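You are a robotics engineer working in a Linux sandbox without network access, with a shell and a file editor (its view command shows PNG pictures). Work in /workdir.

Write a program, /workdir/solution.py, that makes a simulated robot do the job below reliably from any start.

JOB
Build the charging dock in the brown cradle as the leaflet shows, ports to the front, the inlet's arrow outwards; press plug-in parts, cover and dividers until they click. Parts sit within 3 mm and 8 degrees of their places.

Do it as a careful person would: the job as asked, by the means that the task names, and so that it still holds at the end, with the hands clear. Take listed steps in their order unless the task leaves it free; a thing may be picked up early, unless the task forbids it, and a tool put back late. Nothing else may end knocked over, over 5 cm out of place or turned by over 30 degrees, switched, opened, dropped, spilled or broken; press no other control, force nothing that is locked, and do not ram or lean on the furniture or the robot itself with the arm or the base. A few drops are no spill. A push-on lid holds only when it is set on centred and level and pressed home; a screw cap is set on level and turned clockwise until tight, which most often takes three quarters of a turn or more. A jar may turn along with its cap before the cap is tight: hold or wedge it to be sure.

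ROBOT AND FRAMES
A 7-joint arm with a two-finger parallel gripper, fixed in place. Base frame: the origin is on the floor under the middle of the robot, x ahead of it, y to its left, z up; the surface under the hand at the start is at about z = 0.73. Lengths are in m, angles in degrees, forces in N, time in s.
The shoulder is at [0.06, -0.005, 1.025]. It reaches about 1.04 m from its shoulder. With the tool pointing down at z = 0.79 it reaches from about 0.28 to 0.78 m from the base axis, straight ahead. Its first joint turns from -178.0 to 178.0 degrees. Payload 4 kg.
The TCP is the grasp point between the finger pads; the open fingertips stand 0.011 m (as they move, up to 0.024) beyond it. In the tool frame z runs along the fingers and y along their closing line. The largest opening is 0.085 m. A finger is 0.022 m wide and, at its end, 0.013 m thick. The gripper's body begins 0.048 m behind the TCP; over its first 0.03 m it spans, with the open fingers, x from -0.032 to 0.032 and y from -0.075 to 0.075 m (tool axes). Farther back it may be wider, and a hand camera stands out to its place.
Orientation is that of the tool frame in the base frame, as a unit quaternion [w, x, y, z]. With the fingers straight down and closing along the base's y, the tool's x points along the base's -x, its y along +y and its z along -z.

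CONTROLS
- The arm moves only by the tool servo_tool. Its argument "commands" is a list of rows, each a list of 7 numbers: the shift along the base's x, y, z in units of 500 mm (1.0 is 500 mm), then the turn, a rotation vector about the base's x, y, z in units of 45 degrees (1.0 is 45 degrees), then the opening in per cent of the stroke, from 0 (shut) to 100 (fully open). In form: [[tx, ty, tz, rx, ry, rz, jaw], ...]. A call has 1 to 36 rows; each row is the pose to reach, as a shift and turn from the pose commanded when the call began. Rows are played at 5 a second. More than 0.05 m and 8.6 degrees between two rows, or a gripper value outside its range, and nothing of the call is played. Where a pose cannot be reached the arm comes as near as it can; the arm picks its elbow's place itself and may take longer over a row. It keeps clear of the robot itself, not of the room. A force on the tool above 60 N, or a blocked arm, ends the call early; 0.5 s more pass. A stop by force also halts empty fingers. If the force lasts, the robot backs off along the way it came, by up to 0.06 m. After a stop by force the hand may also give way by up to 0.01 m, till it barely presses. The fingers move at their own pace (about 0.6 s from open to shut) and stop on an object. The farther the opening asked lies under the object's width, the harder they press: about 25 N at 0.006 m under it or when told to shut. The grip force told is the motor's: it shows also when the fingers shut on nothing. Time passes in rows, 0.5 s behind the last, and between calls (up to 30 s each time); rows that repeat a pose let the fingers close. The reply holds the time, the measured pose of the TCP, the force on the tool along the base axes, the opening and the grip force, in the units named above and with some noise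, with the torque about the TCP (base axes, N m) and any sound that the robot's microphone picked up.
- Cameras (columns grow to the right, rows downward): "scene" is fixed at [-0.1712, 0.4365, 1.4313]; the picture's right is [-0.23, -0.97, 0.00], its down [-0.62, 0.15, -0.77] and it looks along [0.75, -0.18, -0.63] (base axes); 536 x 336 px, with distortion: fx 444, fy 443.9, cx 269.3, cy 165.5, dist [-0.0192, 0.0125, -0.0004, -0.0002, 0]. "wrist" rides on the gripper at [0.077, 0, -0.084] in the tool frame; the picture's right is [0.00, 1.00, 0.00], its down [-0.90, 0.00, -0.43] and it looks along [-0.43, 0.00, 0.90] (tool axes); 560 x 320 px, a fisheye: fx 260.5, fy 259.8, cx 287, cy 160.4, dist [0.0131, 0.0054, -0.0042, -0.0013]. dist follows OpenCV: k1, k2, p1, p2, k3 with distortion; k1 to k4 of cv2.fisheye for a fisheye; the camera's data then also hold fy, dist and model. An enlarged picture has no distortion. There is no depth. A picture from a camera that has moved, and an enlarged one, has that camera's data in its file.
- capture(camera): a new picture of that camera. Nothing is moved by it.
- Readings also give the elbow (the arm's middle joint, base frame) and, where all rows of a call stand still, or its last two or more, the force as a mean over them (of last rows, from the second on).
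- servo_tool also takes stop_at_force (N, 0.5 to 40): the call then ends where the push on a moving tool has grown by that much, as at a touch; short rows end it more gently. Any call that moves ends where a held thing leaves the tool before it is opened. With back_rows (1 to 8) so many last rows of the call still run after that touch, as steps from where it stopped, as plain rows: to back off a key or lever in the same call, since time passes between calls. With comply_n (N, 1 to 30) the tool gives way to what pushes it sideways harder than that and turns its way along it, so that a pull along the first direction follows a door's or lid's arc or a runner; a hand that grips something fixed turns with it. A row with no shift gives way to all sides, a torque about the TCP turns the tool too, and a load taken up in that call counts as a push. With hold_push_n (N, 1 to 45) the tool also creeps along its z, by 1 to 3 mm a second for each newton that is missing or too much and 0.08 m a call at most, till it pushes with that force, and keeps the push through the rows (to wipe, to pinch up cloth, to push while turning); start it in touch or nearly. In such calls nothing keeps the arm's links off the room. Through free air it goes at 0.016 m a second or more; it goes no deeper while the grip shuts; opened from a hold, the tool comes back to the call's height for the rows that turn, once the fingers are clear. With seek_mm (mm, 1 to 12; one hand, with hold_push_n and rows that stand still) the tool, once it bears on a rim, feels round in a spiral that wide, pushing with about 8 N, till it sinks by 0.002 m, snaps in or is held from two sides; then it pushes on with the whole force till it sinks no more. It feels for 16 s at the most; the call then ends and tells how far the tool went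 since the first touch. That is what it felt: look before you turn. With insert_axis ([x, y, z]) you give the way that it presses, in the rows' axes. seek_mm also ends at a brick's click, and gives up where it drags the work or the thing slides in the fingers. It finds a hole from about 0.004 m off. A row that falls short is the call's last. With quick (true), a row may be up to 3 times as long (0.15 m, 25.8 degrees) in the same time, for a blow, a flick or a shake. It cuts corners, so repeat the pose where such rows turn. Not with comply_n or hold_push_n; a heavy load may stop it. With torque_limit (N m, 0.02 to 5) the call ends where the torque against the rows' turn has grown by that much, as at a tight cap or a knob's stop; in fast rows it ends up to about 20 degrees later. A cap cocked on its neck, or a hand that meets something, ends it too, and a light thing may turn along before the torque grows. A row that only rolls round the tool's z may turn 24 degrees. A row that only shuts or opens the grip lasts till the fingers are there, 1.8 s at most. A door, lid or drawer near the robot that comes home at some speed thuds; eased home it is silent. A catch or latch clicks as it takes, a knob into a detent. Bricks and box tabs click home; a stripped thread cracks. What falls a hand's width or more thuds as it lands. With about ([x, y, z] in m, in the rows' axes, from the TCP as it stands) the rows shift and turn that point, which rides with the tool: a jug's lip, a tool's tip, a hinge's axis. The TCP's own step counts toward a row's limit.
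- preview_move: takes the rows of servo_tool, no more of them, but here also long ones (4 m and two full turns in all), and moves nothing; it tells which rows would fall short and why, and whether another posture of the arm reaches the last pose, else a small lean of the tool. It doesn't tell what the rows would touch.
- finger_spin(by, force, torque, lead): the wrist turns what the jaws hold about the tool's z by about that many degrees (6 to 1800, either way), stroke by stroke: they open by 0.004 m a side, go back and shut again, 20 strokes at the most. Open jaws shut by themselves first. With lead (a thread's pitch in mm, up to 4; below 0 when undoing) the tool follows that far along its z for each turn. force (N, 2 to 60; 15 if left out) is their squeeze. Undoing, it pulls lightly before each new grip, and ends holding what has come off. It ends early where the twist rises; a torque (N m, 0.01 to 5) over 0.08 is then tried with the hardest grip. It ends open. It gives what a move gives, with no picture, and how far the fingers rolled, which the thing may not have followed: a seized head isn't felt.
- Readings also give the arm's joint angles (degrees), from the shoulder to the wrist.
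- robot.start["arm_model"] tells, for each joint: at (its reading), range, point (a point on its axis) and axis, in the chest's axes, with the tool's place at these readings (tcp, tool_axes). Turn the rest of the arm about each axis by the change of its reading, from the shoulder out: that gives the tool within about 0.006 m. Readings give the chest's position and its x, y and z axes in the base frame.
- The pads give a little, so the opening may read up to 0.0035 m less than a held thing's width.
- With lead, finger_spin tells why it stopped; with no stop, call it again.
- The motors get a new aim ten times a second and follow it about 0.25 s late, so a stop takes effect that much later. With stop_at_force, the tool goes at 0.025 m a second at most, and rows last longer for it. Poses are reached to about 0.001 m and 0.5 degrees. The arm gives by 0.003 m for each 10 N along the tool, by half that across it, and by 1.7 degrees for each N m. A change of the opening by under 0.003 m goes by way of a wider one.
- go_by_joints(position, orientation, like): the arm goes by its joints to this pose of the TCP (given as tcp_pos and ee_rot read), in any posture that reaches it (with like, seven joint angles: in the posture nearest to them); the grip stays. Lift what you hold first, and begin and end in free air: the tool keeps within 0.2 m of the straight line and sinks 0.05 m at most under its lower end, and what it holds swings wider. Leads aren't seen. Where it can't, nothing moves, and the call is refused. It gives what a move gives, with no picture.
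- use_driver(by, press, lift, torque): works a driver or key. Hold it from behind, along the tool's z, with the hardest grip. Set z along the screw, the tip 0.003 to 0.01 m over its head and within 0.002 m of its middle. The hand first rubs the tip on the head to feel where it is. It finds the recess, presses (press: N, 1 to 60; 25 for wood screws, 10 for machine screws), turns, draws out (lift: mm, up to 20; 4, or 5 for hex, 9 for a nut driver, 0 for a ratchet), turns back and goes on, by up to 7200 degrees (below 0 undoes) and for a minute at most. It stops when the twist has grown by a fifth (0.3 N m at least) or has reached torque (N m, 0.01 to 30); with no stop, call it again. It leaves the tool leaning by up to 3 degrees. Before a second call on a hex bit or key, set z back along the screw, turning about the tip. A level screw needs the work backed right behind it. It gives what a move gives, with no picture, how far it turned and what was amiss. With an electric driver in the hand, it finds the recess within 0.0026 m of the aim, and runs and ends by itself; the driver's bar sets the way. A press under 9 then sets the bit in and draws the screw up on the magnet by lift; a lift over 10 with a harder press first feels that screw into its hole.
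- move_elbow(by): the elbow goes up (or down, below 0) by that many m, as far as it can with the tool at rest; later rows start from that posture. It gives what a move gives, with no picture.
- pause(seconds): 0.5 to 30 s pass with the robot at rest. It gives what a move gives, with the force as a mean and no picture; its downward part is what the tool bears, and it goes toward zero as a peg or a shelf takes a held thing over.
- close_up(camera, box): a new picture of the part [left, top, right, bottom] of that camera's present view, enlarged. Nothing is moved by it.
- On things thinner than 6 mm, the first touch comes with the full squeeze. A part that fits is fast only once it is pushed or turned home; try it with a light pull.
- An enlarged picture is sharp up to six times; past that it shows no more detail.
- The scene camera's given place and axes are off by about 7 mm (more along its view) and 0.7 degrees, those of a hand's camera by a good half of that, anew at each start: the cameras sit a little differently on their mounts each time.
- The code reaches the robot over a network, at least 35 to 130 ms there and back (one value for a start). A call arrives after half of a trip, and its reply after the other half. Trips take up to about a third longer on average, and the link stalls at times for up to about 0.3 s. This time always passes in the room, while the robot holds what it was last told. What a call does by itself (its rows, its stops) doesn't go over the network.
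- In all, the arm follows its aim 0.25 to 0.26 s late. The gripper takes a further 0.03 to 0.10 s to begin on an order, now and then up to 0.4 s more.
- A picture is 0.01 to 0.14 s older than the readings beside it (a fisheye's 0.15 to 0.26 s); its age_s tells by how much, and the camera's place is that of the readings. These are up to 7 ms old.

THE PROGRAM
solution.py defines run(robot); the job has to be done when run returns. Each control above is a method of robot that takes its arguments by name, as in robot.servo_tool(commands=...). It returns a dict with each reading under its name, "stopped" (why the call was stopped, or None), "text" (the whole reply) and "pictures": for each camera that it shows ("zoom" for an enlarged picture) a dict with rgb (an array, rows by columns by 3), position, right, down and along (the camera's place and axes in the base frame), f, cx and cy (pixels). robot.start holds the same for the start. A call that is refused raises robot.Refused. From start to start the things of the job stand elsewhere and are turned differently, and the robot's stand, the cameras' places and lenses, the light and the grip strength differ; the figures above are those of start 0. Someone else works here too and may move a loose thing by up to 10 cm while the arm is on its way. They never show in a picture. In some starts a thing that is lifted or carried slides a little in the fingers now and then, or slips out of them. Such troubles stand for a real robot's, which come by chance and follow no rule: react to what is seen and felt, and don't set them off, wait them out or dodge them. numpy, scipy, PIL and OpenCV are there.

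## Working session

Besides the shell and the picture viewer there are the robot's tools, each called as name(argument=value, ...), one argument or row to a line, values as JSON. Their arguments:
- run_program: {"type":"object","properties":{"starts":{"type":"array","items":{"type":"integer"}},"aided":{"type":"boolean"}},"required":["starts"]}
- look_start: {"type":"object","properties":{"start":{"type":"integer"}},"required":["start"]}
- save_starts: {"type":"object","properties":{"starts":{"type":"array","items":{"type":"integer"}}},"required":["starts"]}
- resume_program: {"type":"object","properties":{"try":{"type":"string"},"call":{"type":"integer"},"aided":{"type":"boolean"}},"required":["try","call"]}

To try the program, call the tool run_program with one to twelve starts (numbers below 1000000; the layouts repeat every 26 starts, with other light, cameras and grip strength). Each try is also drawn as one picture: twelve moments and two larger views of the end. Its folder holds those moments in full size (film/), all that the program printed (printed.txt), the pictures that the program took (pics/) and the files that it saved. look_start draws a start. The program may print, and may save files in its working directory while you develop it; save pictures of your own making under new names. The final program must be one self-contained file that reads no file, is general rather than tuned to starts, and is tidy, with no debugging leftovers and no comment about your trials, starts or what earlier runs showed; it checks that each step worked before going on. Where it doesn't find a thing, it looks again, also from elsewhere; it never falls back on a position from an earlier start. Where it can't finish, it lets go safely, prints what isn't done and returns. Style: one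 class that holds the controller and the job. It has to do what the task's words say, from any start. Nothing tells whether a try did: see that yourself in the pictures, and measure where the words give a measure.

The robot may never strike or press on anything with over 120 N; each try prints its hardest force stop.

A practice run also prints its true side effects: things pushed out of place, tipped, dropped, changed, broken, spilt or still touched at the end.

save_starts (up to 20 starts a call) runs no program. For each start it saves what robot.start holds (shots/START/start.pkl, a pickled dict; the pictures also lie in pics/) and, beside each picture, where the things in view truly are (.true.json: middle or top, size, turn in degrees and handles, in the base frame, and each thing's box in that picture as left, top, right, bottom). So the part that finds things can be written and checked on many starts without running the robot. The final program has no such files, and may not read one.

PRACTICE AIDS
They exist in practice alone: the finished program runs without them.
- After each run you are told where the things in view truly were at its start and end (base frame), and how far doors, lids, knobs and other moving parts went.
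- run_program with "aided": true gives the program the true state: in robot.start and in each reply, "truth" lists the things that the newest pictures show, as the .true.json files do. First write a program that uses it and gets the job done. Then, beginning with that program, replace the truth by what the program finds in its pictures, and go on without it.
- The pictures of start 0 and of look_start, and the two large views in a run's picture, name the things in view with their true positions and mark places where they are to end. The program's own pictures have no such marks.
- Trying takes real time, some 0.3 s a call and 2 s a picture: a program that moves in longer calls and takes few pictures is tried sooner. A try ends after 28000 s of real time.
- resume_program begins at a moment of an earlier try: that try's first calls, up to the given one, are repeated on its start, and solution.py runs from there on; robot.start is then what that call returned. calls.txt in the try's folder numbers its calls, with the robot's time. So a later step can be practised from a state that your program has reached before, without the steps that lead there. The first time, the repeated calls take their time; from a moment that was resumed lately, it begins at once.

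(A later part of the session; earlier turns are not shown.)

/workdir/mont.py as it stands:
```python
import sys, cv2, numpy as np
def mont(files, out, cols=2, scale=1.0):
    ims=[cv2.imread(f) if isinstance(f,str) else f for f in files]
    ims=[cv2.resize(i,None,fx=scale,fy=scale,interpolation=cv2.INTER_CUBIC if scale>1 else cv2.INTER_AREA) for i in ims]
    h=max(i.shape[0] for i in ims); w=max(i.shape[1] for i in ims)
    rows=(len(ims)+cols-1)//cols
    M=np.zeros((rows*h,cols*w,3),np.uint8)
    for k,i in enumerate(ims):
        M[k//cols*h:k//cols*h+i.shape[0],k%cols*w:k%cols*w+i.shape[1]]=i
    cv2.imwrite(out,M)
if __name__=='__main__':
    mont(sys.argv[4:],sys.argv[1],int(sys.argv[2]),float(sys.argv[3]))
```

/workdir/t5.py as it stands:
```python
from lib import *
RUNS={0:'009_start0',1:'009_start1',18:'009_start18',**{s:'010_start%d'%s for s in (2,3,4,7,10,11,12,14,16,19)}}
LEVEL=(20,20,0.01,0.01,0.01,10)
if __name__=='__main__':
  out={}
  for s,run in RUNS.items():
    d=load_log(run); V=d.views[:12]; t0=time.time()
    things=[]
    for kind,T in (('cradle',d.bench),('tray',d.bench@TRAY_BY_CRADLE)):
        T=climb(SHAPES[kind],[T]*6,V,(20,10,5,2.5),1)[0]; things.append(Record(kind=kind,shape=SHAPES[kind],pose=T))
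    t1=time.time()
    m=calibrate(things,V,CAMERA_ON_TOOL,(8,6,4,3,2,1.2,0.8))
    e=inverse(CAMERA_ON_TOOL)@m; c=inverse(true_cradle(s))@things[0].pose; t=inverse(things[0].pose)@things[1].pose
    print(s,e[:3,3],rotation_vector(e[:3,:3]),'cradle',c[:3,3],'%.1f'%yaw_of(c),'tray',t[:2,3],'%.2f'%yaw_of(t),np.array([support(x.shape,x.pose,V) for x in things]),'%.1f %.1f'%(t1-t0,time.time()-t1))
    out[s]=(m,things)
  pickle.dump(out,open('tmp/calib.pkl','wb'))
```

```bash
cd /workdir; cat src/30_edges.py src/35_find.py
```

```text
# ---------------------------------------------------------------- fitting shapes to pictures

def make_view(rgb, camera, f, cx, cy, distance, hand=NO_BOXES):
    """A pinhole picture of things at about this distance; hand holds boxes in the camera's frame that block it."""
    image = rgb.astype(np.float32)
    view = Record(camera=np.eye(4), f=f, middle=np.array([cx, cy]), size=np.array(rgb.shape[1::-1]), layers={},
                  distance=distance, covered=np.zeros(rgb.shape[:2], np.uint8),
                  blurred=[cv2.GaussianBlur(image, (0, 0), s) for s in (0.8, 1.5, 3.0)])
    for points in corners(hand):
        cv2.fillConvexPoly(view.covered, cv2.convexHull(project(view, points)[0].astype(np.int32)), 255)
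    view.camera = camera
    return view


def project(view, points):
    """Pixels and depths of points."""
    local = (points - view.camera[:3, 3]) @ view.camera[:3, :3]
    return local[..., :2] / np.maximum(local[..., 2:], 1.0) * view.f + view.middle, local[..., 2]


def inside(view, pixels, border=3):
    return ((pixels > border) & (pixels < view.size - 1 - border)).all(-1)


def sample(image, pixels):
    """Values of an image at pixels of any shape."""
    at = pixels.reshape(-1, 2).astype(np.float32)
    count = len(at)
    at = np.resize(at, (count // 1024 + 1, 1024, 2))
    values = cv2.remap(image, at, None, cv2.INTER_LINEAR, borderMode=cv2.BORDER_REPLICATE)
    return values.reshape((-1,) + image.shape[2:])[:count].reshape(pixels.shape[:-1] + image.shape[2:])


def open_to(view, points):
    """Pixels of points, and which of them the picture holds clear of the hand."""
    pixels, depth = project(view, points)
    return pixels, inside(view, pixels) & (depth > 20) & (sample(view.covered, pixels) == 0)


def outline(shape, T, view, screens=NO_BOXES):
    """The points of a shape's edges that a view shows, with the edges' normals in the picture."""
    R, eye = T[:3, :3], view.camera[:3, 3]
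    points, along = apply(T, shape.points), shape.along @ R.T
    first, second = shape.faces[:, 0] @ R.T, shape.faces[:, 1] @ R.T
    rays = unit(points - eye)
    facing = np.stack([-(first * rays).sum(1), -(second * rays).sum(1)])
    crease = facing.min(0) > 0
    side = unit(np.cross(along, rays))
    side *= np.sign((side * (first + second)).sum(1, keepdims=True))
    points = points + shape.radius[:, None] * np.where(crease[:, None], unit(first + second), side)
    pixels, depth = project(view, points)
    keep = (facing.max(0) > 0.02) & ~(crease & (facing.min(0) < 0.1)) & open_to(view, points)[1]
    index = np.nonzero(keep & (np.abs((along * rays).sum(1)) < 0.97))[0]
    screens = np.vstack([grown(placed(shape.boxes, T), -0.45), screens])
    on_face = (first * second).sum(1, keepdims=True)
    index = index[~hidden((points + 1.5 * on_face * first)[index], eye, screens)]
    tangent = unit(project(view, points[index] + 0.1 * along[index])[0] - pixels[index])
    return Record(index=index, points=points[index], pixels=pixels[index], depth=depth[index], tangent=tangent,
                  normal=tangent[:, ::-1] * (-1, 1), crease=crease[index])


def match_edges(shape, T, view, screens, reach):
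    """For each outline point, the way (mm) to the picture's edge within reach and how that edge moves with it."""
    seen = outline(shape, T, view, screens)
    if not len(seen.index):
        return None
    scale = view.f / seen.depth
    step = np.maximum(reach * scale / 7, 0.45)
    image = view.blurred[int(np.searchsorted((1.3, 2.6), np.median(step)))]
    offsets = np.arange(-9, 10) * step[:, None]
    line = seen.pixels[:, None] + offsets[..., None] * seen.normal[:, None]
    spread = (np.maximum(step, 1.5)[:, None] * seen.tangent)[:, None]
    profile = sample(image, np.stack([line - spread, line, line + spread])).mean(0)
    slope = np.linalg.norm(profile[:, 2:] - profile[:, :-2], axis=2)
    strength = slope / (np.linalg.norm(profile[:, 1:-1], axis=2) + 60) / np.minimum(step, 1.0)[:, None]
    peak = (slope[:, 1:-1] >= slope[:, :-2]) & (slope[:, 1:-1] > slope[:, 2:])
    merit = peak * np.sqrt(np.minimum(strength[:, 1:-1], 0.25)) * np.exp(-0.5 * (np.arange(-7, 8) / 5.5) ** 2)
    rows, best = np.arange(len(merit)), merit.argmax(1) + 1
    before, at, after = (slope[rows, best + k] for k in (-1, 0, 1))
    fine = np.clip(0.5 * (before - after) / np.minimum(before - 2 * at + after, -1e-6), -0.5, 0.5)
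    seen.miss = (best - 8 + fine) * step / scale
    seen.weight = np.clip((strength[rows, best] - 0.015) / 0.05, 0, 1) * (merit.max(1) > 0)
    seen.grain = 1 / scale
    slant = (seen.normal * (seen.pixels - view.middle)).sum(1) / view.f
    seen.pull = np.column_stack([seen.normal, -slant]) @ view.camera[:3, :3].T
    return seen


def twist_rows(seen, about):
    """How the misses change with a shift (mm) and a turn (degrees) about a point."""
    return np.hstack([seen.pull, np.radians(np.cross(seen.points - about, seen.pull))])


def robust_solve(found, stiffness, off, reach):
    """The change that best makes up for the misses, where springs of this stiffness are stretched by off already."""
    change = np.zeros(len(off))
    for slack in (3, 1.5, 1):
        H, g = stiffness.copy(), -stiffness @ off
        for seen, J in found:
            width = np.maximum(0.45 * reach * slack, 0.9 * seen.grain)
            w = seen.weight / (1 + ((seen.miss - J @ change) / width) ** 2) ** 2 / (0.2 ** 2 + seen.grain ** 2)
            H += J.T @ (J * w[:, None])
            g += J.T @ (w * seen.miss)
        change = np.linalg.solve(H, g)
    return change


def fit(shape, T, views, screens=NO_BOXES, reaches=(3, 2, 1.2, 0.7), prior=None):
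    """Moves a shape till its edges lie on those of the views.

    prior is (pose, axes, six standard deviations along and about these axes).
    """
    anchor, axes, spread = prior or (T, np.eye(3), (3, 3, 3, 8, 8, 8))
    frame = np.kron(np.eye(2), axes)
    stiffness = frame @ np.diag(1 / np.square(np.array(spread, float))) @ frame.T
    for reach in reaches:
        about = apply(T, shape.middle)
        found = [(s, twist_rows(s, about)) for s in (match_edges(shape, T, v, screens, reach) for v in views) if s]
        off = np.concatenate([about - apply(anchor, shape.middle), rotation_vector(T[:3, :3] @ anchor[:3, :3].T)])
        twist = robust_solve(found, stiffness, off, reach)
        T = pose(about + twist[:3], rotation(twist[3:])) @ pose(-about) @ T
    return T


def support(shape, T, views, screens=NO_BOXES):
    """The share of a shape's visible edges that the views bear out."""
    found = [s for s in (match_edges(shape, T, v, screens, 0.8) for v in views) if s]
    hits = sum((s.weight * np.exp(-0.5 * s.miss ** 2 / (0.3 ** 2 + (0.6 * s.grain) ** 2))).sum() for s in found)
    return hits / (sum(len(s.miss) for s in found) + 6)


def calibrate(things, views, mount, reaches):
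    """Fits the camera's mount, the table's height and the poses of level things to views from several sides."""
    size = 7 + 3 * len(things)
    stiffness = np.diag(1 / np.square([5, 5, 5, 0.6, 0.6, 0.6, 0.05] + [20] * (size - 7)))
    total = np.zeros(size)
    for reach in reaches:
        found = []
        for (i, thing), view in itertools.product(enumerate(things), views):
            screens = np.vstack([placed(t.shape.boxes, t.pose) for t in things if t is not thing])
            seen = match_edges(thing.shape, thing.pose, view, screens, reach)
            if seen:
                J = np.zeros((len(seen.miss), size))
                J[:, :6] = -twist_rows(seen, view.camera[:3, 3]) @ np.kron(np.eye(2), view.camera[:3, :3])
                J[:, [7 + 3 * i, 8 + 3 * i, 6, 9 + 3 * i]] = twist_rows(seen, thing.pose[:3, 3])[:, [0, 1, 2, 5]]
                found.append((seen, J))
        change = robust_solve(found, stiffness, total, reach)
        total += change
        mount = mount @ pose(change[:3], rotation(change[3:6]))
        for view in views:
            view.camera = view.tool @ mount
        for thing, (x, y, yaw) in zip(things, change[7:].reshape(-1, 3)):
            thing.pose = pose(thing.pose[:3, 3] + (x, y, change[6]), turn(2, yaw) @ thing.pose[:3, :3])
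    return mount


# ---------------------------------------------------------------- finding things in pictures

# Ranges of hue (degrees), of saturation plus a quarter of the brightness (per cent), and of brightness (to 255).
ANY = (-999, 999)
COLOURS = dict(
    green=((105, 162), (27, 70), ANY), brown=((12, 31), (40, 78), ANY), beige=((30, 62), (24, 56), (85, 999)),
    white=(ANY, (-9, 45), (150, 999)), grey=(ANY, (-9, 31), (80, 200)), slate=(ANY, (-9, 28), (-99, 125)),
    blue=((198, 235), (42, 999), ANY), orange=((16, 37), (76, 999), ANY), red=((-12, 14), (52, 999), ANY),
    yellow=((37, 64), (62, 999), ANY), gold=((31, 52), (42, 85), ANY), teal=((156, 192), (36, 999), ANY))


def colour_map(view, colour):
    """How far each pixel is of a colour, from 0 to 1."""
    if colour == 'dark':
        return np.maximum(colour_map(view, 'slate'), np.clip((42 - view.blurred[0].max(2)) / 10, 0, 1))
    if colour == 'recess':
        light, size = view.blurred[0].mean(2), 2 * int(6 * view.f / view.distance) + 3
        dip = cv2.morphologyEx(light, cv2.MORPH_BLACKHAT, np.ones((size, size)))
        return np.clip((dip / (light + dip + 10) - 0.1) / 0.15, 0, 1)
    if colour in ('fins', 'mark'):
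        light = view.blurred[0].min(2)
        size = 2 * int((1.3 if colour == 'fins' else 7) * view.f / view.distance) + 3
        thin = cv2.morphologyEx(light, cv2.MORPH_TOPHAT, np.ones((size, size))) / (light + 20)
        if colour == 'mark':
            return np.clip((thin - 0.25) / 0.15, 0, 1) * np.clip((light - 70) / 30, 0, 1)
        stripes = np.clip((thin - 0.12) / 0.12, 0, 1) * np.clip((light - 60) / 30, 0, 1)
        return np.minimum(cv2.blur(stripes, (2 * size - 1,) * 2) * 3, 1)
    hue, saturation, brightness = cv2.split(cv2.cvtColor(view.blurred[0], cv2.COLOR_RGB2HSV))
    share = 1.0
    for value, (low, high), soft in zip(((hue + 30) % 360 - 30, 100 * saturation + brightness / 10, brightness),
                                        COLOURS[colour], (5, 8, 25)):
        share = share * np.clip(np.minimum(value - low, high - value) / soft + 0.5, 0, 1)
    return share


def edge_map(view):
    """Edges as vectors of twice their angle, so that both senses of an edge look alike."""
    image = view.blurred[0]
    dx, dy = (cv2.Sobel(image, cv2.CV_32F, *order, scale=1 / 4) for order in ((1, 0), (0, 1)))
    vectors = np.dstack([(dx * dx - dy * dy).sum(2), 2 * (dx * dy).sum(2)])
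    strength = np.sqrt(np.linalg.norm(vectors, axis=2)) / (np.linalg.norm(image, axis=2) + 60)
    share = np.clip((strength - 0.02) / 0.05, 0, 1) * np.minimum(strength / cv2.dilate(strength + 1e-6, np.ones((3, 3))), 1) ** 2
    return (unit(vectors) * share[..., None]).astype(np.float32)


def layer(view, name, blur=0.0):
    """A colour's map or the edges' map, blurred by about so many mm."""
    level = int(round(2 * np.log2(max(blur * view.f / view.distance, 1))))
    if (name, level) not in view.layers:
        if level == 0:
            made = edge_map(view) if name == 'edges' else colour_map(view, name).astype(np.float32)
        else:
            sigma = 2 ** (level / 2)
            made = cv2.GaussianBlur(layer(view, name), (0, 0), sigma) * (np.hypot(1, sigma) if name == 'edges' else 1)
        view.layers[name, level] = made.astype(np.float32)
    return view.layers[name, level]


def contrast(shape, poses, view, blur):
    """For many poses: how far the skin's colour ends at each point of the body's silhouette, and which points count."""
    R, at = poses[:, :3, :3].transpose(0, 2, 1), poses[:, None, :3, 3]
    points, faces = shape.points[shape.body[::2]], shape.faces[shape.body[::2]]
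    rays = (view.camera[:3, 3] - at) @ R.transpose(0, 2, 1) - points
    (inner, seen), (outer, clear) = (
        open_to(view, (points + faces.sum(1) * (shape.radius[0] / 1.2 + side * max(blur, 1))) @ R + at) for side in SIDES)
    skin = layer(view, shape.skin, blur)
    seen &= clear & (((rays * faces[:, 0]).sum(2) > 0) != ((rays * faces[:, 1]).sum(2) > 0))
    return (sample(skin, inner) - sample(skin, outer)) * seen, seen


def likeness(shape, poses, views, blur):
    """How well the views' colours and edges agree with a shape at each of many poses."""
    R, at = poses[:, :3, :3].transpose(0, 2, 1), poses[:, None, :3, 3]
    some = slice(None, None, len(shape.points) // 70 + 1)
    spots, points, along = shape.spots @ R + at, shape.points[some] @ R + at, shape.along[some] @ R
    totals = np.zeros((6, len(poses)))
    for view in views:
        eye = (view.camera[:3, 3] - at) @ R.transpose(0, 2, 1)
        pixels, seen = open_to(view, spots)
        weight = seen * np.abs(shape.weights) * np.clip(4 * (unit(eye - shape.spots) * shape.normals).sum(2), 0, 1)
        for colour in set(shape.colours):
            these = shape.colours == colour
            value = sample(layer(view, colour, blur), pixels[:, these])
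            totals[0] += (np.where(shape.weights[these] > 0, value, 1 - value) * weight[:, these]).sum(1)
        totals[1] += weight.sum(1)
        pixels, seen = open_to(view, points)
        rays = eye - shape.points[some]
        seen &= ((rays * shape.faces[some, 0]).sum(2) > 0) | ((rays * shape.faces[some, 1]).sum(2) > 0)
        dx, dy = np.moveaxis(unit(project(view, points + along)[0] - pixels), 2, 0)
        edges = sample(layer(view, 'edges', blur), pixels)
        totals[2] += (np.minimum(edges[..., 0] * (dy * dy - dx * dx) - edges[..., 1] * 2 * dx * dy, 1) * seen).sum(1)
        totals[3] += seen.sum(1)
        if shape.skin:
            totals[4:] += np.sum(contrast(shape, poses, view, blur), 2)
    return totals[0] / (totals[1] + 2) + totals[2] / (totals[3] + 10) + totals[4] / (totals[5] + 5)


def climb(shape, poses, views, steps, keep, level=True):
    """Lets each pose climb by random steps to where it is most like the views; the best ones are returned first."""
    chance, poses = np.random.default_rng(0), np.array(poses)
    arm = np.linalg.norm(shape.size) / 2
    for step in steps:
        for size in (step, step / 2):
            twist = chance.normal(size=(len(poses), 14, 6)) * size * (1, 1, not level, not level, not level, 1)
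            twist[:, 0] = 0
            tried = np.repeat(poses, 14, 0)
            middles = tried[:, :3, :3] @ shape.middle + tried[:, :3, 3] + twist.reshape(-1, 6)[:, :3]
            tried[:, :3, :3] = Rotation.from_rotvec(twist.reshape(-1, 6)[:, 3:] / arm).as_matrix() @ tried[:, :3, :3]
            tried[:, :3, 3] = middles - tried[:, :3, :3] @ shape.middle
            scores = likeness(shape, tried, views, 0.6 * step).reshape(-1, 14)
            poses = tried.reshape(-1, 14, 4, 4)[np.arange(len(poses)), scores.argmax(1)]
        order = np.argsort(-scores.max(1))[:max(keep, len(poses) // 2)]
        poses = poses[order]
    return poses[:keep]


def peaks(views, colour, grid, size, screens=NO_BOXES, least=0.1):
    """The points of a level grid round which the views show a colour over about this size, the best first."""
    total, count = np.zeros((2,) + grid.shape[:2])
    for view in views:
        pixels, seen = open_to(view, grid)
        seen[seen] = ~hidden(grid[seen], view.camera[:3, 3], screens)
        total += sample(layer(view, colour, 1.5), pixels) * seen
        count += seen
    share, width = total / (count + 0.3), size / np.linalg.norm(grid[0, 1] - grid[0, 0])
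    share = ndimage.gaussian_filter(share, width / 3.5) - 0.7 * ndimage.gaussian_filter(share, width)
    found = (share >= ndimage.maximum_filter(share, int(width) | 1)) & (share > least)
    return grid[found][np.argsort(-share[found])]


def level_grid(T, xs, ys, z, pitch):
    return apply(T, np.stack(np.meshgrid(np.arange(*xs, pitch), np.arange(*ys, pitch), [z]), -1)[:, :, 0])


def cropped(views, point, size):
    """The parts of those views that show a field of this size round a point."""
    parts = []
    for view in views:
        (middle,), (depth,) = project(view, point[None])
        half = size / 2 * view.f / max(depth, 50)
        low, high = (np.clip(middle + s * half, 0, view.size).astype(int) for s in SIDES)
        if depth > 50 and (high - low).min() > half:
            window = np.s_[low[1]:high[1], low[0]:high[0]]
            parts.append(Record(camera=view.camera, f=view.f, middle=view.middle - low, size=high - low, layers={},
                                distance=depth, covered=np.ascontiguousarray(view.covered[window]),
                                blurred=[np.ascontiguousarray(image[window]) for image in view.blurred]))
    return parts


def agreement(shape, T, views, screens=NO_BOXES):
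    """The share of a shape's visible spots that have their colour in the views."""
    spots, normals = apply(T, shape.spots), shape.normals @ T[:3, :3].T
    screens, hits, total = np.vstack([grown(placed(shape.boxes, T), -0.45), screens]), 0, 1
    for view in views:
        eye = view.camera[:3, 3]
        pixels, seen = open_to(view, spots)
        seen &= ~hidden(spots + normals, eye, screens)
        weight = seen * np.abs(shape.weights) * np.clip(4 * (unit(eye - spots) * normals).sum(1) - 0.4, 0, 1)
        for colour in set(shape.colours[weight > 0]):
            these = shape.colours == colour
            value = sample(layer(view, colour), pixels[these])
            hits += np.where(shape.weights[these] > 0, value, 1 - value) @ weight[these]
        total += weight.sum()
    return hits / total


def verdict(shape, T, views, screens=NO_BOXES):
    """From 0 to 1: how well the views bear out a shape's edges and colours."""
    shares = [support(shape, T, views, screens), agreement(shape, T, views, screens)]
    if shape.skin:
        totals, points = np.array([0.0, 3.0]), apply(T, shape.points[shape.body[::2]])
        for view in views:
            totals += np.concatenate(contrast(shape, T[None], view, 0)) @ ~hidden(points, view.camera[:3, 3], screens)
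        shares.append(np.clip(1.15 * totals[0] / totals[1], 0, 1))
    return np.prod(shares) ** (1 / len(shares))


QUARTER_TURNS = Rotation.create_group('O').as_matrix().round()
FACES_DOWN = [np.eye(3), turn(0, 90), turn(0, -90), turn(1, 90), turn(1, -90), turn(0, 180)]


def resting(shape, R):
    """The pose of a shape with these axes that stands on z = 0 with its middle over the origin."""
    return pose((*-(R @ shape.middle)[:2], -(shape.hull @ R[2]).min()), R)


def plumb(points, boxes):
    """For each box and each point, whether the point lies over or under the box."""
    axes = boxes[:, 6:].reshape(-1, 3, 3)
    local = ((points - boxes[:, None, :3]) * (1, 1, 0)) @ axes
    return (np.abs(local) < boxes[:, None, 3:6]).all(2)


def floors_at(point, boxes, reach):
    """The heights of the highest of some level boxes under a point and round it."""
    spots = point + reach * np.array([(0, 0, 0), (1, 0, 0), (-1, 0, 0), (0, 1, 0), (0, -1, 0)])
    tops = boxes[:, 2] + boxes[:, 5]
    return np.unique(np.where(plumb(spots, boxes), tops[:, None], tops.min()).max(0).round(1))


def footing(shape, T, ground, loose):
    """From 0 to 1: how likely it is that a thing rests like this."""
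    boxes = placed(shape.boxes, T)
    afloat, sunk = gap(boxes, np.vstack([ground, loose]), 10), -gap(boxes, ground[:1], 1)
    leaning = np.abs(T[2, :3]).max() < 0.96
    return (1 - 0.03 * np.clip(max(afloat, sunk) - 1, 0, 8)) * (1 - 0.04 * leaning) * (1 - 0.04 * (T[2, 2] < 0.98))


def best_fit(shape, poses, views, screens, spread=(3, 3, 3, 8, 8, 8), reaches=(2, 1.2, 0.7), odds=lambda T: 1):
    """The verdict and pose of the best of some poses, after fitting each."""
    poses = [fit(shape, T, views, screens, reaches, (T, np.eye(3), spread)) for T in poses]
    return max(((verdict(shape, T, views, screens) * odds(T), T) for T in poses), key=lambda found: found[0])


LEVEL = (5, 5, 0.3, 0.1, 0.1, 5)


def match_large(shape, seed, floor, views, screens):
    """The verdict and best pose of a large thing that stands on its foot near a seed."""
    starts = [flat(*seed[:2], floor, yaw) @ flat(x * shape.size[0], 0)
              for yaw in range(0, 360, 15) for x in (-0.25, 0, 0.25)]
    poses = [T @ flat(0, 0, 0, yaw) for T in climb(shape, starts, views, (14, 8, 4, 2), 2) for yaw in (0, 180)]
    return best_fit(shape, poses, views, screens, LEVEL, (4, 2, 1.2, 0.7))


def match_small(shape, starts, views, screens, odds):
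    """The verdict and best pose of a small thing that may stand, lie or lean near some starting poses."""
    level = climb(shape, starts, views, (4, 2.5, 1.5), 12)
    upright = climb(shape, starts[starts[:, 2, 2] > 0.9], views, (4, 2.5, 1.5, 0.8), 2)
    free = climb(shape, [*level, *upright], views, (4, 3, 2, 1.2, 0.7), 3, level=False)
    score, T = max(best_fit(shape, [*level[:2], *free], views, screens, odds=odds),
                   best_fit(shape, upright, views, screens, LEVEL, odds=odds), key=lambda found: found[0])
    if score > 0.45:
        body = pose(shape.boxes[0, :3])
        others = [T @ body @ pose(R=R) @ inverse(body) for R in QUARTER_TURNS]
        others = [(verdict(shape, U, views, screens) * odds(U), U) for U in others]
        others = [U for _, U in sorted(others, key=lambda found: -found[0])[:8]]
        score, T = max((score, T), best_fit(shape, others, views, screens, odds=odds), key=lambda found: found[0])
    return score, T


def search(kind, count, views, area, ground, loose, screens):
    """Up to count things of a kind within a level grid, as (verdict, pose), the best first.

    ground holds the boxes that they may stand on, loose those of the other things.
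    """
    shape, (colour, height, size) = SHAPES[kind], SIGNS_OF[kind]
    seeds = peaks(views, colour, area + (0, 0, height), size, screens)
    seeds = seeds[~plumb(seeds, loose).any(0)]
    if kind in LARGE:
        found = [match_large(shape, seed, floor, cropped(views, seed, 2 * shape.size[0]), screens)
                 for seed in seeds[:3] for floor in floors_at(seed, ground, 0)]
    else:
        trials = []
        for seed in seeds[:16]:
            near = cropped(views, seed, 45 + shape.size.max())
            starts = np.array([flat(*seed[:2], floor, yaw) @ resting(shape, R) for floor in floors_at(seed, ground, 10)
                               for R in FACES_DOWN for yaw in range(0, 360, 30)])
            first = starts[np.argsort(-likeness(shape, starts, near, 3))[:8]]
            trials.append((likeness(shape, climb(shape, first, near, (4, 2), 1), near, 1)[0], starts, near))
        trials.sort(key=lambda trial: -trial[0])
        found = [match_small(shape, starts, near, screens, lambda T: footing(shape, T, ground, loose))
                 for _, starts, near in trials[:count + 2]]
    kept = []
    for score, T in sorted(found, key=lambda f: -f[0]):
        if len(kept) < count and gap(placed(shape.boxes, T), loose) > -3:
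            kept.append((score, T))
            loose = np.vstack([loose, placed(shape.boxes, T)])
    return kept
```

```bash
cd /workdir; cat src/40_grips.py src/60_job.py
```

```text
# ---------------------------------------------------------------- grips

PAD = np.array([(x, 0, z) for x in np.arange(-10, 11, 2) for z in np.arange(-23.25, 0, 1.5)])
PAD_CELL = 3.0
MARGINS = (6.0, 3.0, 1.7)

# The boxes by which the large parts are held, with the middle of their weight.
HANDLES = dict(case=(np.vstack([span((-25, 25), (-26.7, 26.7), (11, 17.5)), span((-25, 25), (-29, 29), (0, 11))]), (0, 0, 7)),
               cover=(span((-25, 25), (-29, 29), (0, 36)), (0, 0, 24)),
               board=(np.vstack([span((-11.85, 11.85), (4, 18), (1.6, 16.3)), span((-8, 8), (0.75, 21.25), (1.6, 16.8))]), (0, 4, 5)))


@functools.cache
def grips_of(kind):
    """The ways to pinch a kind of part: the tool's poses in its frame, the widths and how weak each pinch is."""
    shape = SHAPES[kind]
    handle, weight_at = HANDLES.get(kind, (shape.boxes, shape.boxes[0, :3]))
    hull, rows = corners(handle).reshape(-1, 3), []
    axes = dict(case=(1,), cover=(1,), board=(0, 1)).get(kind, range(3))
    for axis, pitch in itertools.product(axes, range(0, 360, 15)):
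        R = np.roll(np.eye(3), axis - 1, 0) @ turn(1, pitch)
        if kind in LARGE and R[2, 2] > -0.7:
            continue
        low, high = (hull @ R[:, 2]).min(), (hull @ R[:, 2]).max()
        depths = np.arange(low + 4.5, min(high + 2, low + 26), 1.75)
        sideways = weight_at @ R[:, 0] + np.array([0, -3, 3, -7, 7] + [-12, 12] * (kind == 'board'))
        tips = np.array([(x, 0, z) for x in sideways for z in depths]) @ R.T
        over = (np.delete(np.abs((tips[:, None] + PAD @ R.T)[:, :, None] - handle[:, :3]) - handle[:, 3:6], axis, 3) < 0).all(3)
        faces = [np.where(over, s * handle[:, axis] + handle[:, 3 + axis], -99).max(2) for s in SIDES]
        outer = [face.max(1) for face in faces]
        touch = (faces[0] > outer[0][:, None] - 0.3) & (faces[1] > outer[1][:, None] - 0.3) & over.any(2)
        for tip, patch, left, right in zip(tips, touch, *outer):
            if patch.sum() * PAD_CELL >= 15:
                tip[axis], middle = (right - left) / 2, PAD[patch].mean(0)
                lever = np.linalg.norm(np.delete(tip + R @ middle - weight_at, axis) * (1, 1))
                weakness = 70 / (patch.sum() * PAD_CELL) + 0.05 * abs(middle[0]) + lever * (0.1 if kind in LARGE else 0.02)
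                T = pose(tip - tip_of(left + right) * R[:, 2], R)
                rows += [(U, left + right, weakness) for U in (T, T @ flat(0, 0, 0, 180))]
    tools, widths, weakness = map(np.array, zip(*rows))
    own = shape.boxes[gaps(shape.boxes, handle) > -3] if kind == 'board' else NO_BOXES
    return Record(tools=tools, widths=widths, weakness=weakness, own=own)


@functools.cache
def hand_round(width, margin):
    return hand_boxes(min(width + 2 * margin, STROKE), width)


def room_for(tools, widths, margin, around):
    """The clearance of the hand at each of many poses, with its fingers a margin away from widths."""
    hands = np.array([hand_round(width, margin) for width in widths.round(1)])
    return gaps(placed(hands, tools).reshape(-1, 15), around, 7).reshape(len(tools), -1).min(1)


def grip_costs(arm, kind, T, around, among=True):
    """For each grip, how awkward it is on a part at a pose (infinite where it cannot be), and the fingers' best margin."""
    grips = grips_of(kind)
    tools, around = T @ grips.tools, np.vstack([around, placed(grips.own, T)])
    costs, best = np.full(len(tools), np.inf), np.zeros(len(tools))
    index = np.nonzero((tools[:, 2, 2] < -0.2) & among)[0]
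    raised = tools[index] + flat(0, 0, 45) - np.eye(4)
    strain = np.maximum(strain_of(arm, tools[index]), strain_of(arm, raised)) + 3 * (1 + tools[index, 2, 2])
    open_yet = np.isfinite(strain)
    for margin in MARGINS:
        index, strain = index[open_yet], strain[open_yet]
        if not len(index):
            break
        room = np.minimum(room_for(tools[index], grips.widths[index], margin, around), margin)
        cost = np.where(room > 0.3, 3 / (np.abs(room) + 0.3) + strain, np.inf)
        best[index] = np.where(cost < costs[index], margin, best[index])
        costs[index] = np.minimum(cost, costs[index])
        open_yet = (room < 0.6 * margin) & (room > 1 - margin)
    return costs, best


# ---------------------------------------------------------------- the controller and the job

REGRIP = 5.0


class Trouble(Exception):
    """A step did not go as planned; it may be tried anew."""


class DockBuilder:
    """Finds the parts, plans a grip for each and builds the dock in the leaflet's order. Units: mm, degrees, N."""

    def __init__(self, robot):
        self.robot = robot
        model = robot.start['arm_model']
        shoulder = np.add(robot.start['chest position'], (*model['point'][0][:2], model['point'][1][2]))
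        self.arm = Record(shoulder=1000 * shoulder, limits=np.array(model['range']))
        self.lens = robot.start['pictures']['wrist']
        self.mount = CAMERA_ON_TOOL
        self.opening = STROKE
        self.bench = None
        self.things = []
        self.held = None
        self.unseen = NO_BOXES
        self.sounds = ''
        self.note(robot.start)

    # ------------------------------------------------------------ moving

    def note(self, reply):
        """Takes in the readings of a reply."""
        w, x, y, z = reply['ee_rot']
        self.tool = pose(1000 * np.array(reply['tcp_pos']), Rotation.from_quat([x, y, z, w]).as_matrix())
        self.joints = np.array(reply['joint angles'], float)
        self.width = 1000 * reply['width']
        self.force = np.array(reply['ft_force'], float)
        self.reply = reply
        return reply

    def play(self, rows, **options):
        """Plays rows of (shift, turn, opening)."""
        commands = [[*map(float, np.divide(shift, 500)), *map(float, np.divide(spin, 45)),
                     float(np.clip(100 * opening / STROKE, 0, 100))] for shift, spin, opening in rows]
        return self.note(self.robot.servo_tool(commands=commands, **options))

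    def move(self, goal, speed=100, **options):
        """Goes straight to a pose, easing in at the end; returns whether nothing stopped it."""
        shift, spin = goal[:3, 3] - self.tool[:3, 3], rotation_vector(goal[:3, :3] @ self.tool[:3, :3].T)
        count = int(np.clip(np.ceil(max(np.linalg.norm(shift) / (0.2 * speed), np.linalg.norm(spin) / 5)), 1, 34))
        shares = [(i + 0.8) / count for i in range(count)] + [1]
        return not self.play([(shift * s, spin * s, self.opening) for s in shares], **options)['stopped']

    def settle(self):
        self.note(self.robot.pause(seconds=0.5))

    def align(self, goal):
        """Closes in on a near pose in free air."""
        for _ in range(3):
            if np.linalg.norm(goal[:3, 3] - self.tool[:3, 3]) < 0.2 and angle_between(goal, self.tool) < 0.2:
                break
            self.move(goal, 30)

    def set_opening(self, opening):
        self.opening = float(np.clip(opening, 0, STROKE))
        self.play([(np.zeros(3), np.zeros(3), self.opening)])

    def obstacles(self, *but):
        """The boxes of the furniture and of all things that are not in the hand, leaving out some."""
        return np.vstack([placed(np.vstack([TABLE, FURNITURE]), self.bench), self.unseen, self.boxes_of_things(*but)])

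    def boxes_of_things(self, *but):
        return np.vstack([NO_BOXES] + [placed(t.shape.boxes, t.pose) for t in self.things
                                       if t.pose is not None and not any(t is o for o in (self.held, *but))])

    def load(self):
        """The boxes of the hand with what it holds, in the tool's frame."""
        boxes = hand_boxes(self.width)
        return boxes if self.held is None else np.vstack([boxes, placed(self.held.shape.boxes, self.held.in_hand)])

    def route(self, goal, joints):
        """The legs, as (pose, joint angles), of a clear way by the joints to a pose; None if there is none."""
        load, around = self.load(), self.obstacles()
        start, end = (self.tool, self.joints), (goal, joints)

        def clear(first, second):
            errors = [T[:3, 3] - tool_at(self.arm, q)[:3, 3] for T, q in (first, second)]
            sweep = np.abs(second[1] - first[1]).max()
            for s in np.linspace(0, 1, int(sweep / 3) + 4)[1:]:
                T = shifted(tool_at(self.arm, first[1] + s * (second[1] - first[1])), errors[0] + s * (errors[1] - errors[0]))
                away = min(np.linalg.norm(T[:3, 3] - e[:3, 3]) + 2 * angle_between(T, e) for e in (self.tool, goal))
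                if gap(placed(load, T), around, 45) < min(12 + sweep / 4, 40, away / 4):
                    return False
            return True

        def raised(q, by, joint):
            q = q + by * (np.eye(7)[joint] * np.sign(q[joint]) - np.eye(7)[1])
            q = np.clip(q, self.arm.limits[:, 0] + 4, self.arm.limits[:, 1] - 4)
            return tool_at(self.arm, q), q

        ways = [[]]
        for by, joint in itertools.product((6, 12, 20, 30), (3, 5)):
            ways += [[raised(self.joints + s * (joints - self.joints), by, joint)] for s in (0.5, 0.1, 0.9)]
            ways += [[raised(self.joints, by, joint), raised(joints, by, joint)]]
        for way in ways:
            stops = [start, *way, end]
            if all(clear(a, b) for a, b in zip(stops, stops[1:])):
                return stops[1:]
        return None

    def travel(self, goal, then=()):
        """Goes to a pose through free air, in a posture that also suits the poses that follow it."""
        q, strain = postures(self.arm, [goal, *then])
        jumps = np.abs(np.diff(q, axis=0)).max(2).sum(0) if len(then) else 0
        cost = strain.max(0) + np.abs(q[0] - self.joints).max(1) / 150 + jumps / 60
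        cost = np.where(np.isfinite(cost), cost, 100 + strain[0])
        for choice in np.argsort(cost)[:3]:
            legs = self.route(goal, q[0, choice]) if np.isfinite(cost[choice]) else None
            try:
                for T, joints in legs or ():
                    x, y, z, w = Rotation.from_matrix(T[:3, :3]).as_quat().tolist()
                    reply = self.note(self.robot.go_by_joints(
                        position=(T[:3, 3] / 1000).tolist(), orientation=[w, x, y, z], like=joints.tolist()))
                    if reply['stopped']:
                        raise Trouble('the arm was stopped on its way: ' + reply['stopped'])
            except self.robot.Refused as refusal:
                print('The arm refused a way:', refusal)
                continue
            if legs:
                return
        raise Trouble('there is no clear way for the arm')

    # ------------------------------------------------------------ looking

    def snap(self, point, size):
        """An enlarged picture from the hand, of a field of about this size round a point."""
        local = apply(inverse(self.tool @ self.mount), point)
        distance, lens = np.linalg.norm(local), self.lens
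        middle = (lens['cx'], lens['cy']) + lens['f'] * np.arccos(local[2] / distance) * unit(local[:2])
        limit = np.array(lens['rgb'].shape[1::-1])
        half = np.clip(lens['f'] * np.arctan(size / 2 / distance), 40, limit.min() / 2)
        middle = np.clip(middle, half, limit - half)
        picture = self.robot.close_up(camera='wrist', box=[*map(float, middle - half), *map(float, middle + half)])
        picture = picture['pictures']['zoom']
        tool = pose(self.tool[:3, 3], camera_of(picture)[:3, :3] @ CAMERA_ON_TOOL[:3, :3].T)
        hand = grown(finger_boxes(self.width), 1.0 if self.held else 3.0)
        view = make_view(picture['rgb'], tool @ self.mount, picture['f'], picture['cx'], picture['cy'], distance,
                         placed(hand, inverse(self.mount)))
        view.tool = tool
        return view

    def look(self, points, size, distance, slant=20, unlike=(), but=(), room=20, across=None):
        """Goes to where the hand's camera has a clear view of some points, unlike other views, and takes a picture.

        across is a direction that the view should have, either way round.
        """
        points = np.reshape(points, (-1, 3))
        middle, load, around = points.mean(0), self.load(), self.obstacles(*but)
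        options = np.array(list(itertools.product(range(0, 360, 20), (3, 15, 27, 40, 52), (8, 20), (1, 1.3))))
        tools = np.array([outlook(middle, h, s, distance * far, up) for h, s, up, far in options])
        eyes = tools[:, :3, :3] @ CAMERA_ON_TOOL[:3, 3] + tools[:, :3, 3]
        q, strain = postures(self.arm, tools)
        cost = (strain + np.abs(q - self.joints).max(2) / 100).min(1)
        cost += np.abs(options[:, 1] - slant) / 15 + options[:, 2] / 20 + 4 * options[:, 3]
        if across is not None:
            cost += 15 * np.maximum(0.6 - np.abs(unit(eyes - middle) @ across), 0)
        for view in unlike:
            apart = np.degrees(np.arccos(np.clip(unit(eyes - middle) @ unit(view.camera[:3, 3] - middle), -1, 1)))
            turned = np.array([angle_between(T, view.tool) for T in tools])
            cost += np.maximum(40 - apart, 0) / 4 + np.maximum(80 - turned, 0) / (30 if size > 200 else 100)
        usable = []
        for i in np.argsort(cost):
            if np.isinf(cost[i]) or len(usable) > 2 and cost[i] > sorted(usable)[2][0]:
                break
            if gap(placed(load, tools[i]), self.obstacles(), room + 1) > room:
                usable.append((cost[i] + 8 * hidden(points, eyes[i], around).mean(), i))
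        for _, i in sorted(usable)[:3]:
            try:
                self.travel(tools[i])
                self.settle()
                return self.snap(middle, size)
            except Trouble as trouble:
                print('Looking from elsewhere:', trouble)
        raise Trouble('there is no place to look from')

    def find_bench(self):
        """The cradle's rough pose, from the fixed camera."""
        rows, columns = self.robot.start['pictures']['scene']['rgb'].shape[:2]
        picture = self.robot.close_up(camera='scene', box=[0, 0, columns, rows])['pictures']['zoom']
        views = [make_view(picture['rgb'], camera_of(picture), picture['f'], picture['cx'], picture['cy'], 1000)]
        seeds = peaks(views, 'brown', level_grid(np.eye(4), (-900, 1000), (-1000, 1000), TABLE_HEIGHT + 12, 8), 70)
        starts = [flat(x, y, TABLE_HEIGHT, yaw) for x, y, _ in seeds[:5] for yaw in range(0, 360, 20)]
        best = climb(BENCH, starts, views, (30, 15, 8, 4), 1) if starts else None
        return best[0] if starts and likeness(BENCH, best, views, 3)[0] > 0.85 else None

    def survey(self):
        """Pictures of the whole work area, each part of it from two sides."""
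        middles = apply(self.bench, STATIONS)
        first = [self.look(m + (0, 0, 10), 280, 260, slant=10, room=40) for m in middles]
        return first + [self.look(m + (0, 0, 10), 280, 260, slant=33, unlike=[v], room=40)
                        for m, v in zip(middles[::-1], first[::-1])]

    # ------------------------------------------------------------ knowing where things are

    def add(self, kind, T):
        self.things.append(Record(kind=kind, shape=SHAPES[kind], pose=T, seat=None))
        return self.things[-1]

    def all_of(self, *kinds):
        return [thing for thing in self.things if thing.kind in kinds]

    def one(self, kind):
        return self.all_of(kind)[0]

    def seek(self, kind, count, views, area, *but):
        """Up to count things of a kind in views of an area, apart from the known ones."""
        bases = [t for t in self.things if t.pose is not None and (t.kind in ('cradle', 'tray') or t.seat)]
        ground = np.vstack([placed(TABLE, self.bench)] + [placed(t.shape.boxes, t.pose) for t in bases
                                                          if not any(t is o for o in but)])
        return search(kind, count, views, area, ground, self.boxes_of_things(*bases, *but), self.obstacles(*but)[1:])

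    def take_stock(self):
        """Finds the workplace, calibrates the hand's camera on it and finds all the parts."""
        self.bench = self.find_bench()
        if self.bench is None:
            raise Trouble('the cradle was not found')
        cradle, tray, leaflet = (self.add(kind, self.bench @ T) for kind, T in BY_CRADLE.items())
        self.unseen = placed(span(*WORK_AREA, (0, 65)), self.bench)
        views = self.survey()
        views.append(self.look(apply(tray.pose, (0, 20, 14)), 240, 250, slant=52, room=25))
        for thing in (cradle, tray, leaflet):
            thing.pose = climb(thing.shape, [thing.pose] * 3, views, (20, 10, 5, 2.5), 1)[0]
        self.mount = calibrate([cradle, tray], views, self.mount, (8, 6, 4, 3, 2, 1.2, 0.8))
        self.bench, self.unseen = cradle.pose, NO_BOXES
        leaflet.pose = best_fit(leaflet.shape, [leaflet.pose], views, NO_BOXES, LEVEL, (4, 2, 1.2))[1]
        for stand in STANDS[:5]:
            score, T = best_fit(SHAPES[stand.kind], [tray.pose @ stand.pose], views, self.boxes_of_things(), (1, 1, 0.5, 2, 3, 2))
            if score > 0.35:
                self.add(stand.kind, T)
        for kind, count in COUNTS.items():
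            missing = count - len(self.all_of(kind))
            for score, T in self.seek(kind, missing, views, level_grid(self.bench, *WORK_AREA, 0, 3)) if missing else ():
                self.add(kind, T).doubtful = score < 0.68
            for view in views:
                view.layers.clear()

    def inspect(self, thing):
        """Looks closely at a loose thing, till its pose is sure; returns the pictures."""
        shape, views = thing.shape, []
        size, distance = (1.25 * shape.size[0], 240) if thing.kind in LARGE else (60 + shape.size.max(), 180)
        sided = thing.kind in ('cover', 'blue', 'orange')
        for slant in (15, 38, 38, 27):
            points = apply(thing.pose, shape.middle + 0.45 * shape.size * SIGNS)
            across = thing.pose[:3, 1] if sided and views else None
            views.append(self.look(points, size, distance, slant, views, [thing], across=across))
            if len(views) < 2:
                continue
            area = level_grid(flat(*points.mean(0)[:2], self.bench[2, 3]), *[(-size / 3, size / 3)] * 2, 0, 2)
            found = self.seek(thing.kind, 1, views, area, thing)
            screens = self.obstacles(thing)[1:]
            score, T = max(found + [best_fit(shape, [thing.pose], views, screens, odds=lambda T: 0.97)], key=lambda f: f[0])
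            if score < 0.5 and len(views) > 2:
                break
            if score > 0.5:
                thing.pose, lead = T, score - verdict(shape, T @ flat(0, 0, 0, 180), views, screens)
                print('   inspect', thing.kind, '%.2f lead %.2f' % (score, lead))
                if score > 0.75 - 0.03 * len(views) and (lead > 0.03 or not sided):
                    return views
        raise Trouble(f'the {thing.kind} is not where it was')

    # ------------------------------------------------------------ planning

    def places_for(self, seats, kind, turned):
        """The seats of a kind that are free, as places; with turned, each of them either way round."""
        places = []
        for seat, yaw in itertools.product([s for s in seats if s.kind == kind], (0, 180) if turned else (0,)):
            host = self.one(seat.host)
            places.append(Record(host=host, seat=seat, local=seat.pose @ flat(0, 0, 0, yaw)))
            places[-1].pose = host.pose @ places[-1].local
        return places

    def free_stands(self, thing):
        """Slots of the tray in which a thing can be stood, the roomiest first."""
        places, others = self.places_for(STANDS, thing.kind, True), self.boxes_of_things(thing, self.one('tray'))
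        room = [gap(placed(thing.shape.boxes, p.pose), others, 22) for p in places]
        return [places[i] for i in np.argsort(np.negative(room), kind='stable') if room[i] > 8][:8]

    def free_spots(self, thing):
        """Places on the bare table where a thing can be laid, in several attitudes."""
        shape, others = thing.shape, self.obstacles(thing)[1:]
        nearest = max(FACES_DOWN, key=lambda R: R[2] @ thing.pose[2, :3])
        attitudes = [nearest] if thing.kind in LARGE else [nearest, FACES_DOWN[thing.kind in BLADED]]
        if thing.kind in BLADED:
            attitudes = [R for R in attitudes if R[2, 2] < 0.5]
        grid = level_grid(self.bench, (-335, 320), (-205, 150), 0, 10).reshape(-1, 3)
        awkward = np.abs(np.linalg.norm((grid - self.arm.shoulder)[:, :2], axis=1) - 540) / 60
        places = []
        for R, yaw in itertools.product(np.unique(attitudes, axis=0), range(0, 360, 45)):
            T = flat(0, 0, 0, yaw) @ resting(shape, R)
            boxes = placed(box(shape.middle, shape.size), T) + np.pad(grid, ((0, 0), (0, 12)))
            room = gaps(boxes, others, 50)
            best = np.argmax(room / 6 - awkward)
            if room[best] > 10:
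                places.append(Record(host=None, seat=None, pose=shifted(T, grid[best])))
        return places

    def plan(self, thing, goals):
        """The first move on the best way of bringing a thing to one of some places; without any, of putting it aside."""
        grips, around = grips_of(thing.kind), self.obstacles(thing)

        def rate(place, among=True):
            place.costs, place.margins = grip_costs(self.arm, thing.kind, place.pose, around, among)
            if place.seat:
                place.costs += 6 * (1 + (place.pose @ grips.tools)[:, 2, 2]) * place.seat.clicks
            return place

        def best_move(starts, places):
            moves = [Record(cost=np.inf)]
            for start, place in itertools.product(starts, places):
                costs = start.costs + grips.weakness + place.costs + place.rest
                moves.append(Record(cost=costs.min(), start=start, place=place, grip=costs.argmin()))
            return min(moves, key=lambda move: move.cost)

        def ways_on(places, onward):
            for place in places:
                rate(place)
                aside = REGRIP * (place.host is None and abs(place.pose[2, 2]) < 0.9)
                place.rest = REGRIP + (best_move([place], onward).cost if goals else aside)
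            return places

        starts = [rate(Record(pose=thing.pose, seat=None))]
        if (starts[0].costs + grips.weakness).min() > 6 and thing.kind not in LARGE:
            middle = pose(thing.shape.middle)
            for axis, degrees in itertools.product(range(3), (-22, -11, 11, 22)):
                start = rate(Record(pose=thing.pose @ middle @ pose(R=turn(axis, degrees)) @ inverse(middle), seat=None))
                start.costs += np.where(start.margins > abs(degrees) / 4, 2 + abs(degrees) / 4, np.inf)
                starts.append(start)
        for goal in goals:
            rate(goal).rest = 0
        places, move = list(goals), best_move(starts, goals)
        for more, enough in ((self.free_stands, 2 * REGRIP), (self.free_spots, 3.5 * REGRIP)):
            if move.cost > enough and np.isfinite(min(start.costs.min() for start in starts)):
                places += ways_on(more(thing), list(places))
                move = best_move(starts, places)
        return move if np.isfinite(move.cost) else None
```

```bash
cd /workdir; cat lib.py dev/log.py sim.py; cat t8.py | head -60
```

```text
import pickle,json,glob,time,sys,os
for _f in sorted(glob.glob('/workdir/src/*.py')): exec(compile(open(_f).read(),_f,'exec'))
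from mont import mont
np.set_printoptions(suppress=True,linewidth=170,precision=2)
def true_cradle(s):
    w=[x for x in json.load(open(f'/workdir/shots/{s%26}/pics/000_scene.true.json'))['things'] if x['name']=='insulating wall'][0]
    return flat(w['centre'][0]*1000,w['centre'][1]*1000,730,w['yaw'])@flat(204.35,100.9)
def load_log(run,mount=None):
    d=pickle.load(open(f'/workdir/runs/{run}/log.pkl','rb')); out=[]
    for l in d['views']:
        rgb=cv2.imdecode(l['png'],1); v=make_view(rgb,l['tool']@(l['mount'] if mount is None else mount),l['f'],*l['middle'],l['distance'],l['hand'])
        v.rgb=rgb; v.tool=l['tool']; v.log=l; out.append(v)
    d['views']=out; return Record(**d)
def draw(v,items=(),text=None,mask=False):
    im=v.rgb[:,:,::-1].copy()
    if mask: im[v.covered>0,2]=150
    for sh,T in items:
        for p in outline(sh,T,v).pixels: cv2.circle(im,tuple(int(round(c*16)) for c in p),14,(0,255,255),-1,cv2.LINE_AA,4)
    if text: cv2.putText(im,str(text),(4,18),0,0.6,(255,0,255),2)
    return im


import pickle, time
_LOG = []
_snap = DockBuilder.snap
_make_view = make_view
def make_view(rgb, *a, **k):
    v = _make_view(rgb, *a, **k); v.rgb = rgb; v.hand = a[5] if len(a) > 5 else NO_BOXES
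    return v
def _snap2(self, point, size):
    v = _snap(self, point, size)
    _LOG.append(dict(png=cv2.imencode('.png', v.rgb)[1], tool=v.tool, mount=self.mount, f=v.f, middle=v.middle, distance=v.distance, hand=v.hand,
                     width=self.width, point=point, size=size, joints=self.joints, t=self.reply['t'], tag=getattr(self, 'tag', None)))
    v.number = len(_LOG) - 1
    return v
DockBuilder.snap = _snap2
def _save(**k):
    pickle.dump(dict(views=_LOG, **k), open('log.pkl', 'wb'))
from t8 import *
def world(s):
    st=pickle.load(open(f'shots/{s}/start.pkl','rb')); b=DockBuilder(Record(start=st))
    if os.path.exists(f'tmp/things{s}.pkl'):
        th=pickle.load(open(f'tmp/things{s}.pkl','rb')); base={t.kind:t.pose for t in th if t.kind in BY_CRADLE}
    else: base={k:true_cradle(s)@T for k,T in BY_CRADLE.items()}; th=[]
    b.bench=base['cradle']
    for k in BY_CRADLE: b.add(k,base[k])
    for x in STANDS[:5]: b.add(x.kind,base['tray']@x.pose)
    for x in truth(s):
        if x['kind'] in('wall','divider'): continue
        sh=SHAPES[x['kind']]; c=np.array(x['centre'])*1000; T=pose(c,turn(2,x['yaw'])@turn(0,x['tilt']))@pose(-sh.middle)
        for t in th:
            if t.kind==x['kind'] and np.linalg.norm(apply(t.pose,sh.middle)-c)<1.5 and x['tilt']>2: T=t.pose
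        b.add(x['kind'],T)
    return b
def do(b,th,goals,o):
    for n in range(4):
        t0=time.time(); m=b.plan(th,goals)
        if m is None: o.append('%s:NONE@%s'%(th.kind,apply(inverse(b.bench),th.pose[:3,3]).round())); th.pose=goals[0].pose if goals else None; return
        g=grips_of(th.kind); i=m.grip; final=any(m.place is x for x in goals)
        tl=lambda T:np.degrees(np.arccos(-(T@g.tools[i])[2,2]))
        c=m.start.costs[i]+g.weakness[i]+m.place.costs[i]
        if not final or c>5 or m.start.pose is not th.pose: o.append('%s>%s(%.0f%s w%.0f %.1f t%.0f/%.0f m%.0f/%.0f %.0fs)'%(th.kind,m.place.seat.host if m.place.seat else 'table',c,'' if m.start.pose is th.pose else ' SKEW',g.widths[i],g.weakness[i],tl(m.start.pose),tl(m.place.pose),m.start.margins[i],m.place.margins[i],time.time()-t0))
        th.pose=m.place.pose
        if final or not goals: return
    o.append('LOOP')
if __name__=='__main__':
  for s in map(int,sys.argv[1:]):
    b=world(s); o=[]
    for step in STEPS:
        goals=b.places_for([step],step.kind,step.kind in EITHER_WAY)
        if step.kind=='case':
            for t in b.things[3:]:
                if t.kind!='case' and gap(placed(t.shape.boxes,t.pose),placed(box((0,0,20),(200,70,30)),b.bench))<0: do(b,t,[],o)
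        c=[t for t in b.all_of(step.kind) if not t.seat]
        if not c: continue
        do(b,c[0],goals,o); c[0].seat=step
    print(s,' '.join(o),flush=True)
from lib import *
from t5 import RUNS
NAMES={'dock case':'case','main board':'board','mains inlet':'inlet','insulating wall':'wall','small fan':'fan','fuse carrier':'fuse','heat sink':'sink','blue port module':'blue','orange port module':'orange','dock cover':'cover','teal divider':'divider'}
def truth(s):
    t=json.load(open(f'shots/{s%26}/pics/000_scene.true.json'))['things']+json.load(open(f'shots/{s%26}/pics/000_wrist.true.json'))['things']
    return list({(x['name'],tuple(x['centre'])):dict(x,kind=NAMES[x['name']]) for x in t}.values())
def compare(kind,T,tr):
    c=apply(T,SHAPES[kind].middle); x=min((x for x in tr if x['kind']==kind),key=lambda x:np.linalg.norm(np.array(x['centre'])*1000-c))
    e=c-np.array(x['centre'])*1000; dy=wrapped(yaw_of(T)-x['yaw'])
    if kind in('fan','sink','fuse','wall','divider'): dy=wrapped(2*dy)/2
    return e,dy,tilt_of(T)-x['tilt'],x
SEEDS=dict(case=('grey',8,50,1),cover=('white',36,50,1),board=('yellow',17,14,1),blue=('blue',16,16,3),orange=('orange',18,16,2),fuse=('red',18,14,1),inlet=('dark',22,20,1),fan=('slate',30,12,1),sink=('fins',26,14,2))
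if __name__=='__main__':
  cal=pickle.load(open('tmp/calib.pkl','rb'))
  for s in map(int,sys.argv[1:]):
    m,things=cal[s]; d=load_log(RUNS[s],m); V=d.views[:12]; tr=truth(s); bench=things[0].pose; t0=time.time()
    things=[Record(kind=t.kind,shape=SHAPES[t.kind],pose=t.pose) for t in things]; tray=things[1].pose
    furn=placed(FURNITURE,bench)
    bx=lambda: np.vstack([placed(t.shape.boxes,t.pose) for t in things])
    for kind,x,z in [('wall',-2,5)]+[('divider',i,8) for i in range(4)]:
        sc,T=best_fit(SHAPES[kind],[tray@flat(x*TRAY_PITCH,24,z)],V,bx(),(1,1,0.5,2,3,2))
        things.append(Record(kind=kind,shape=SHAPES[kind],pose=T,score=sc))
    print('start',s,np.array([t.score for t in things[2:]]),end='')
    ground=np.vstack([placed(TABLE,bench)]+[placed(t.shape.boxes,t.pose) for t in things[:2]])
    for kind,n in dict(cover=1,case=1,board=1,blue=3,orange=2,fuse=1,inlet=1,fan=1,sink=2).items():
        sh=SHAPES[kind]; t1=time.time(); out=''
        res=search(kind,n+(kind not in LARGE),V,level_grid(bench,*WORK_AREA,0,3),ground,np.vstack([placed(t.shape.boxes,t.pose) for t in things[2:]]),np.vstack([furn,bx()]))
        for sc,T in res[:n]:
            things.append(Record(kind=kind,shape=sh,pose=T,score=sc)); e,dy,dt,x=compare(kind,T,tr)
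            bad=np.linalg.norm(e)>2.5 or abs(dy)>5 or abs(dt)>6
            out+=' %.2f'%sc+('(e%.1f y%.0f t%.0f BAD t%d)'%(np.linalg.norm(e),dy,dt,x['tilt']) if bad else '')
        print(' %s%s%s%s;'%(kind,out,' [%.2f]'%res[n][0] if len(res)>n else '',' MISSING' if len(res)<n else ''),end='')
        for v in V: v.layers={}
    print(' %.0fs'%(time.time()-t0))
    pickle.dump(things,open('tmp/things%d.pkl'%s,'wb'))
```

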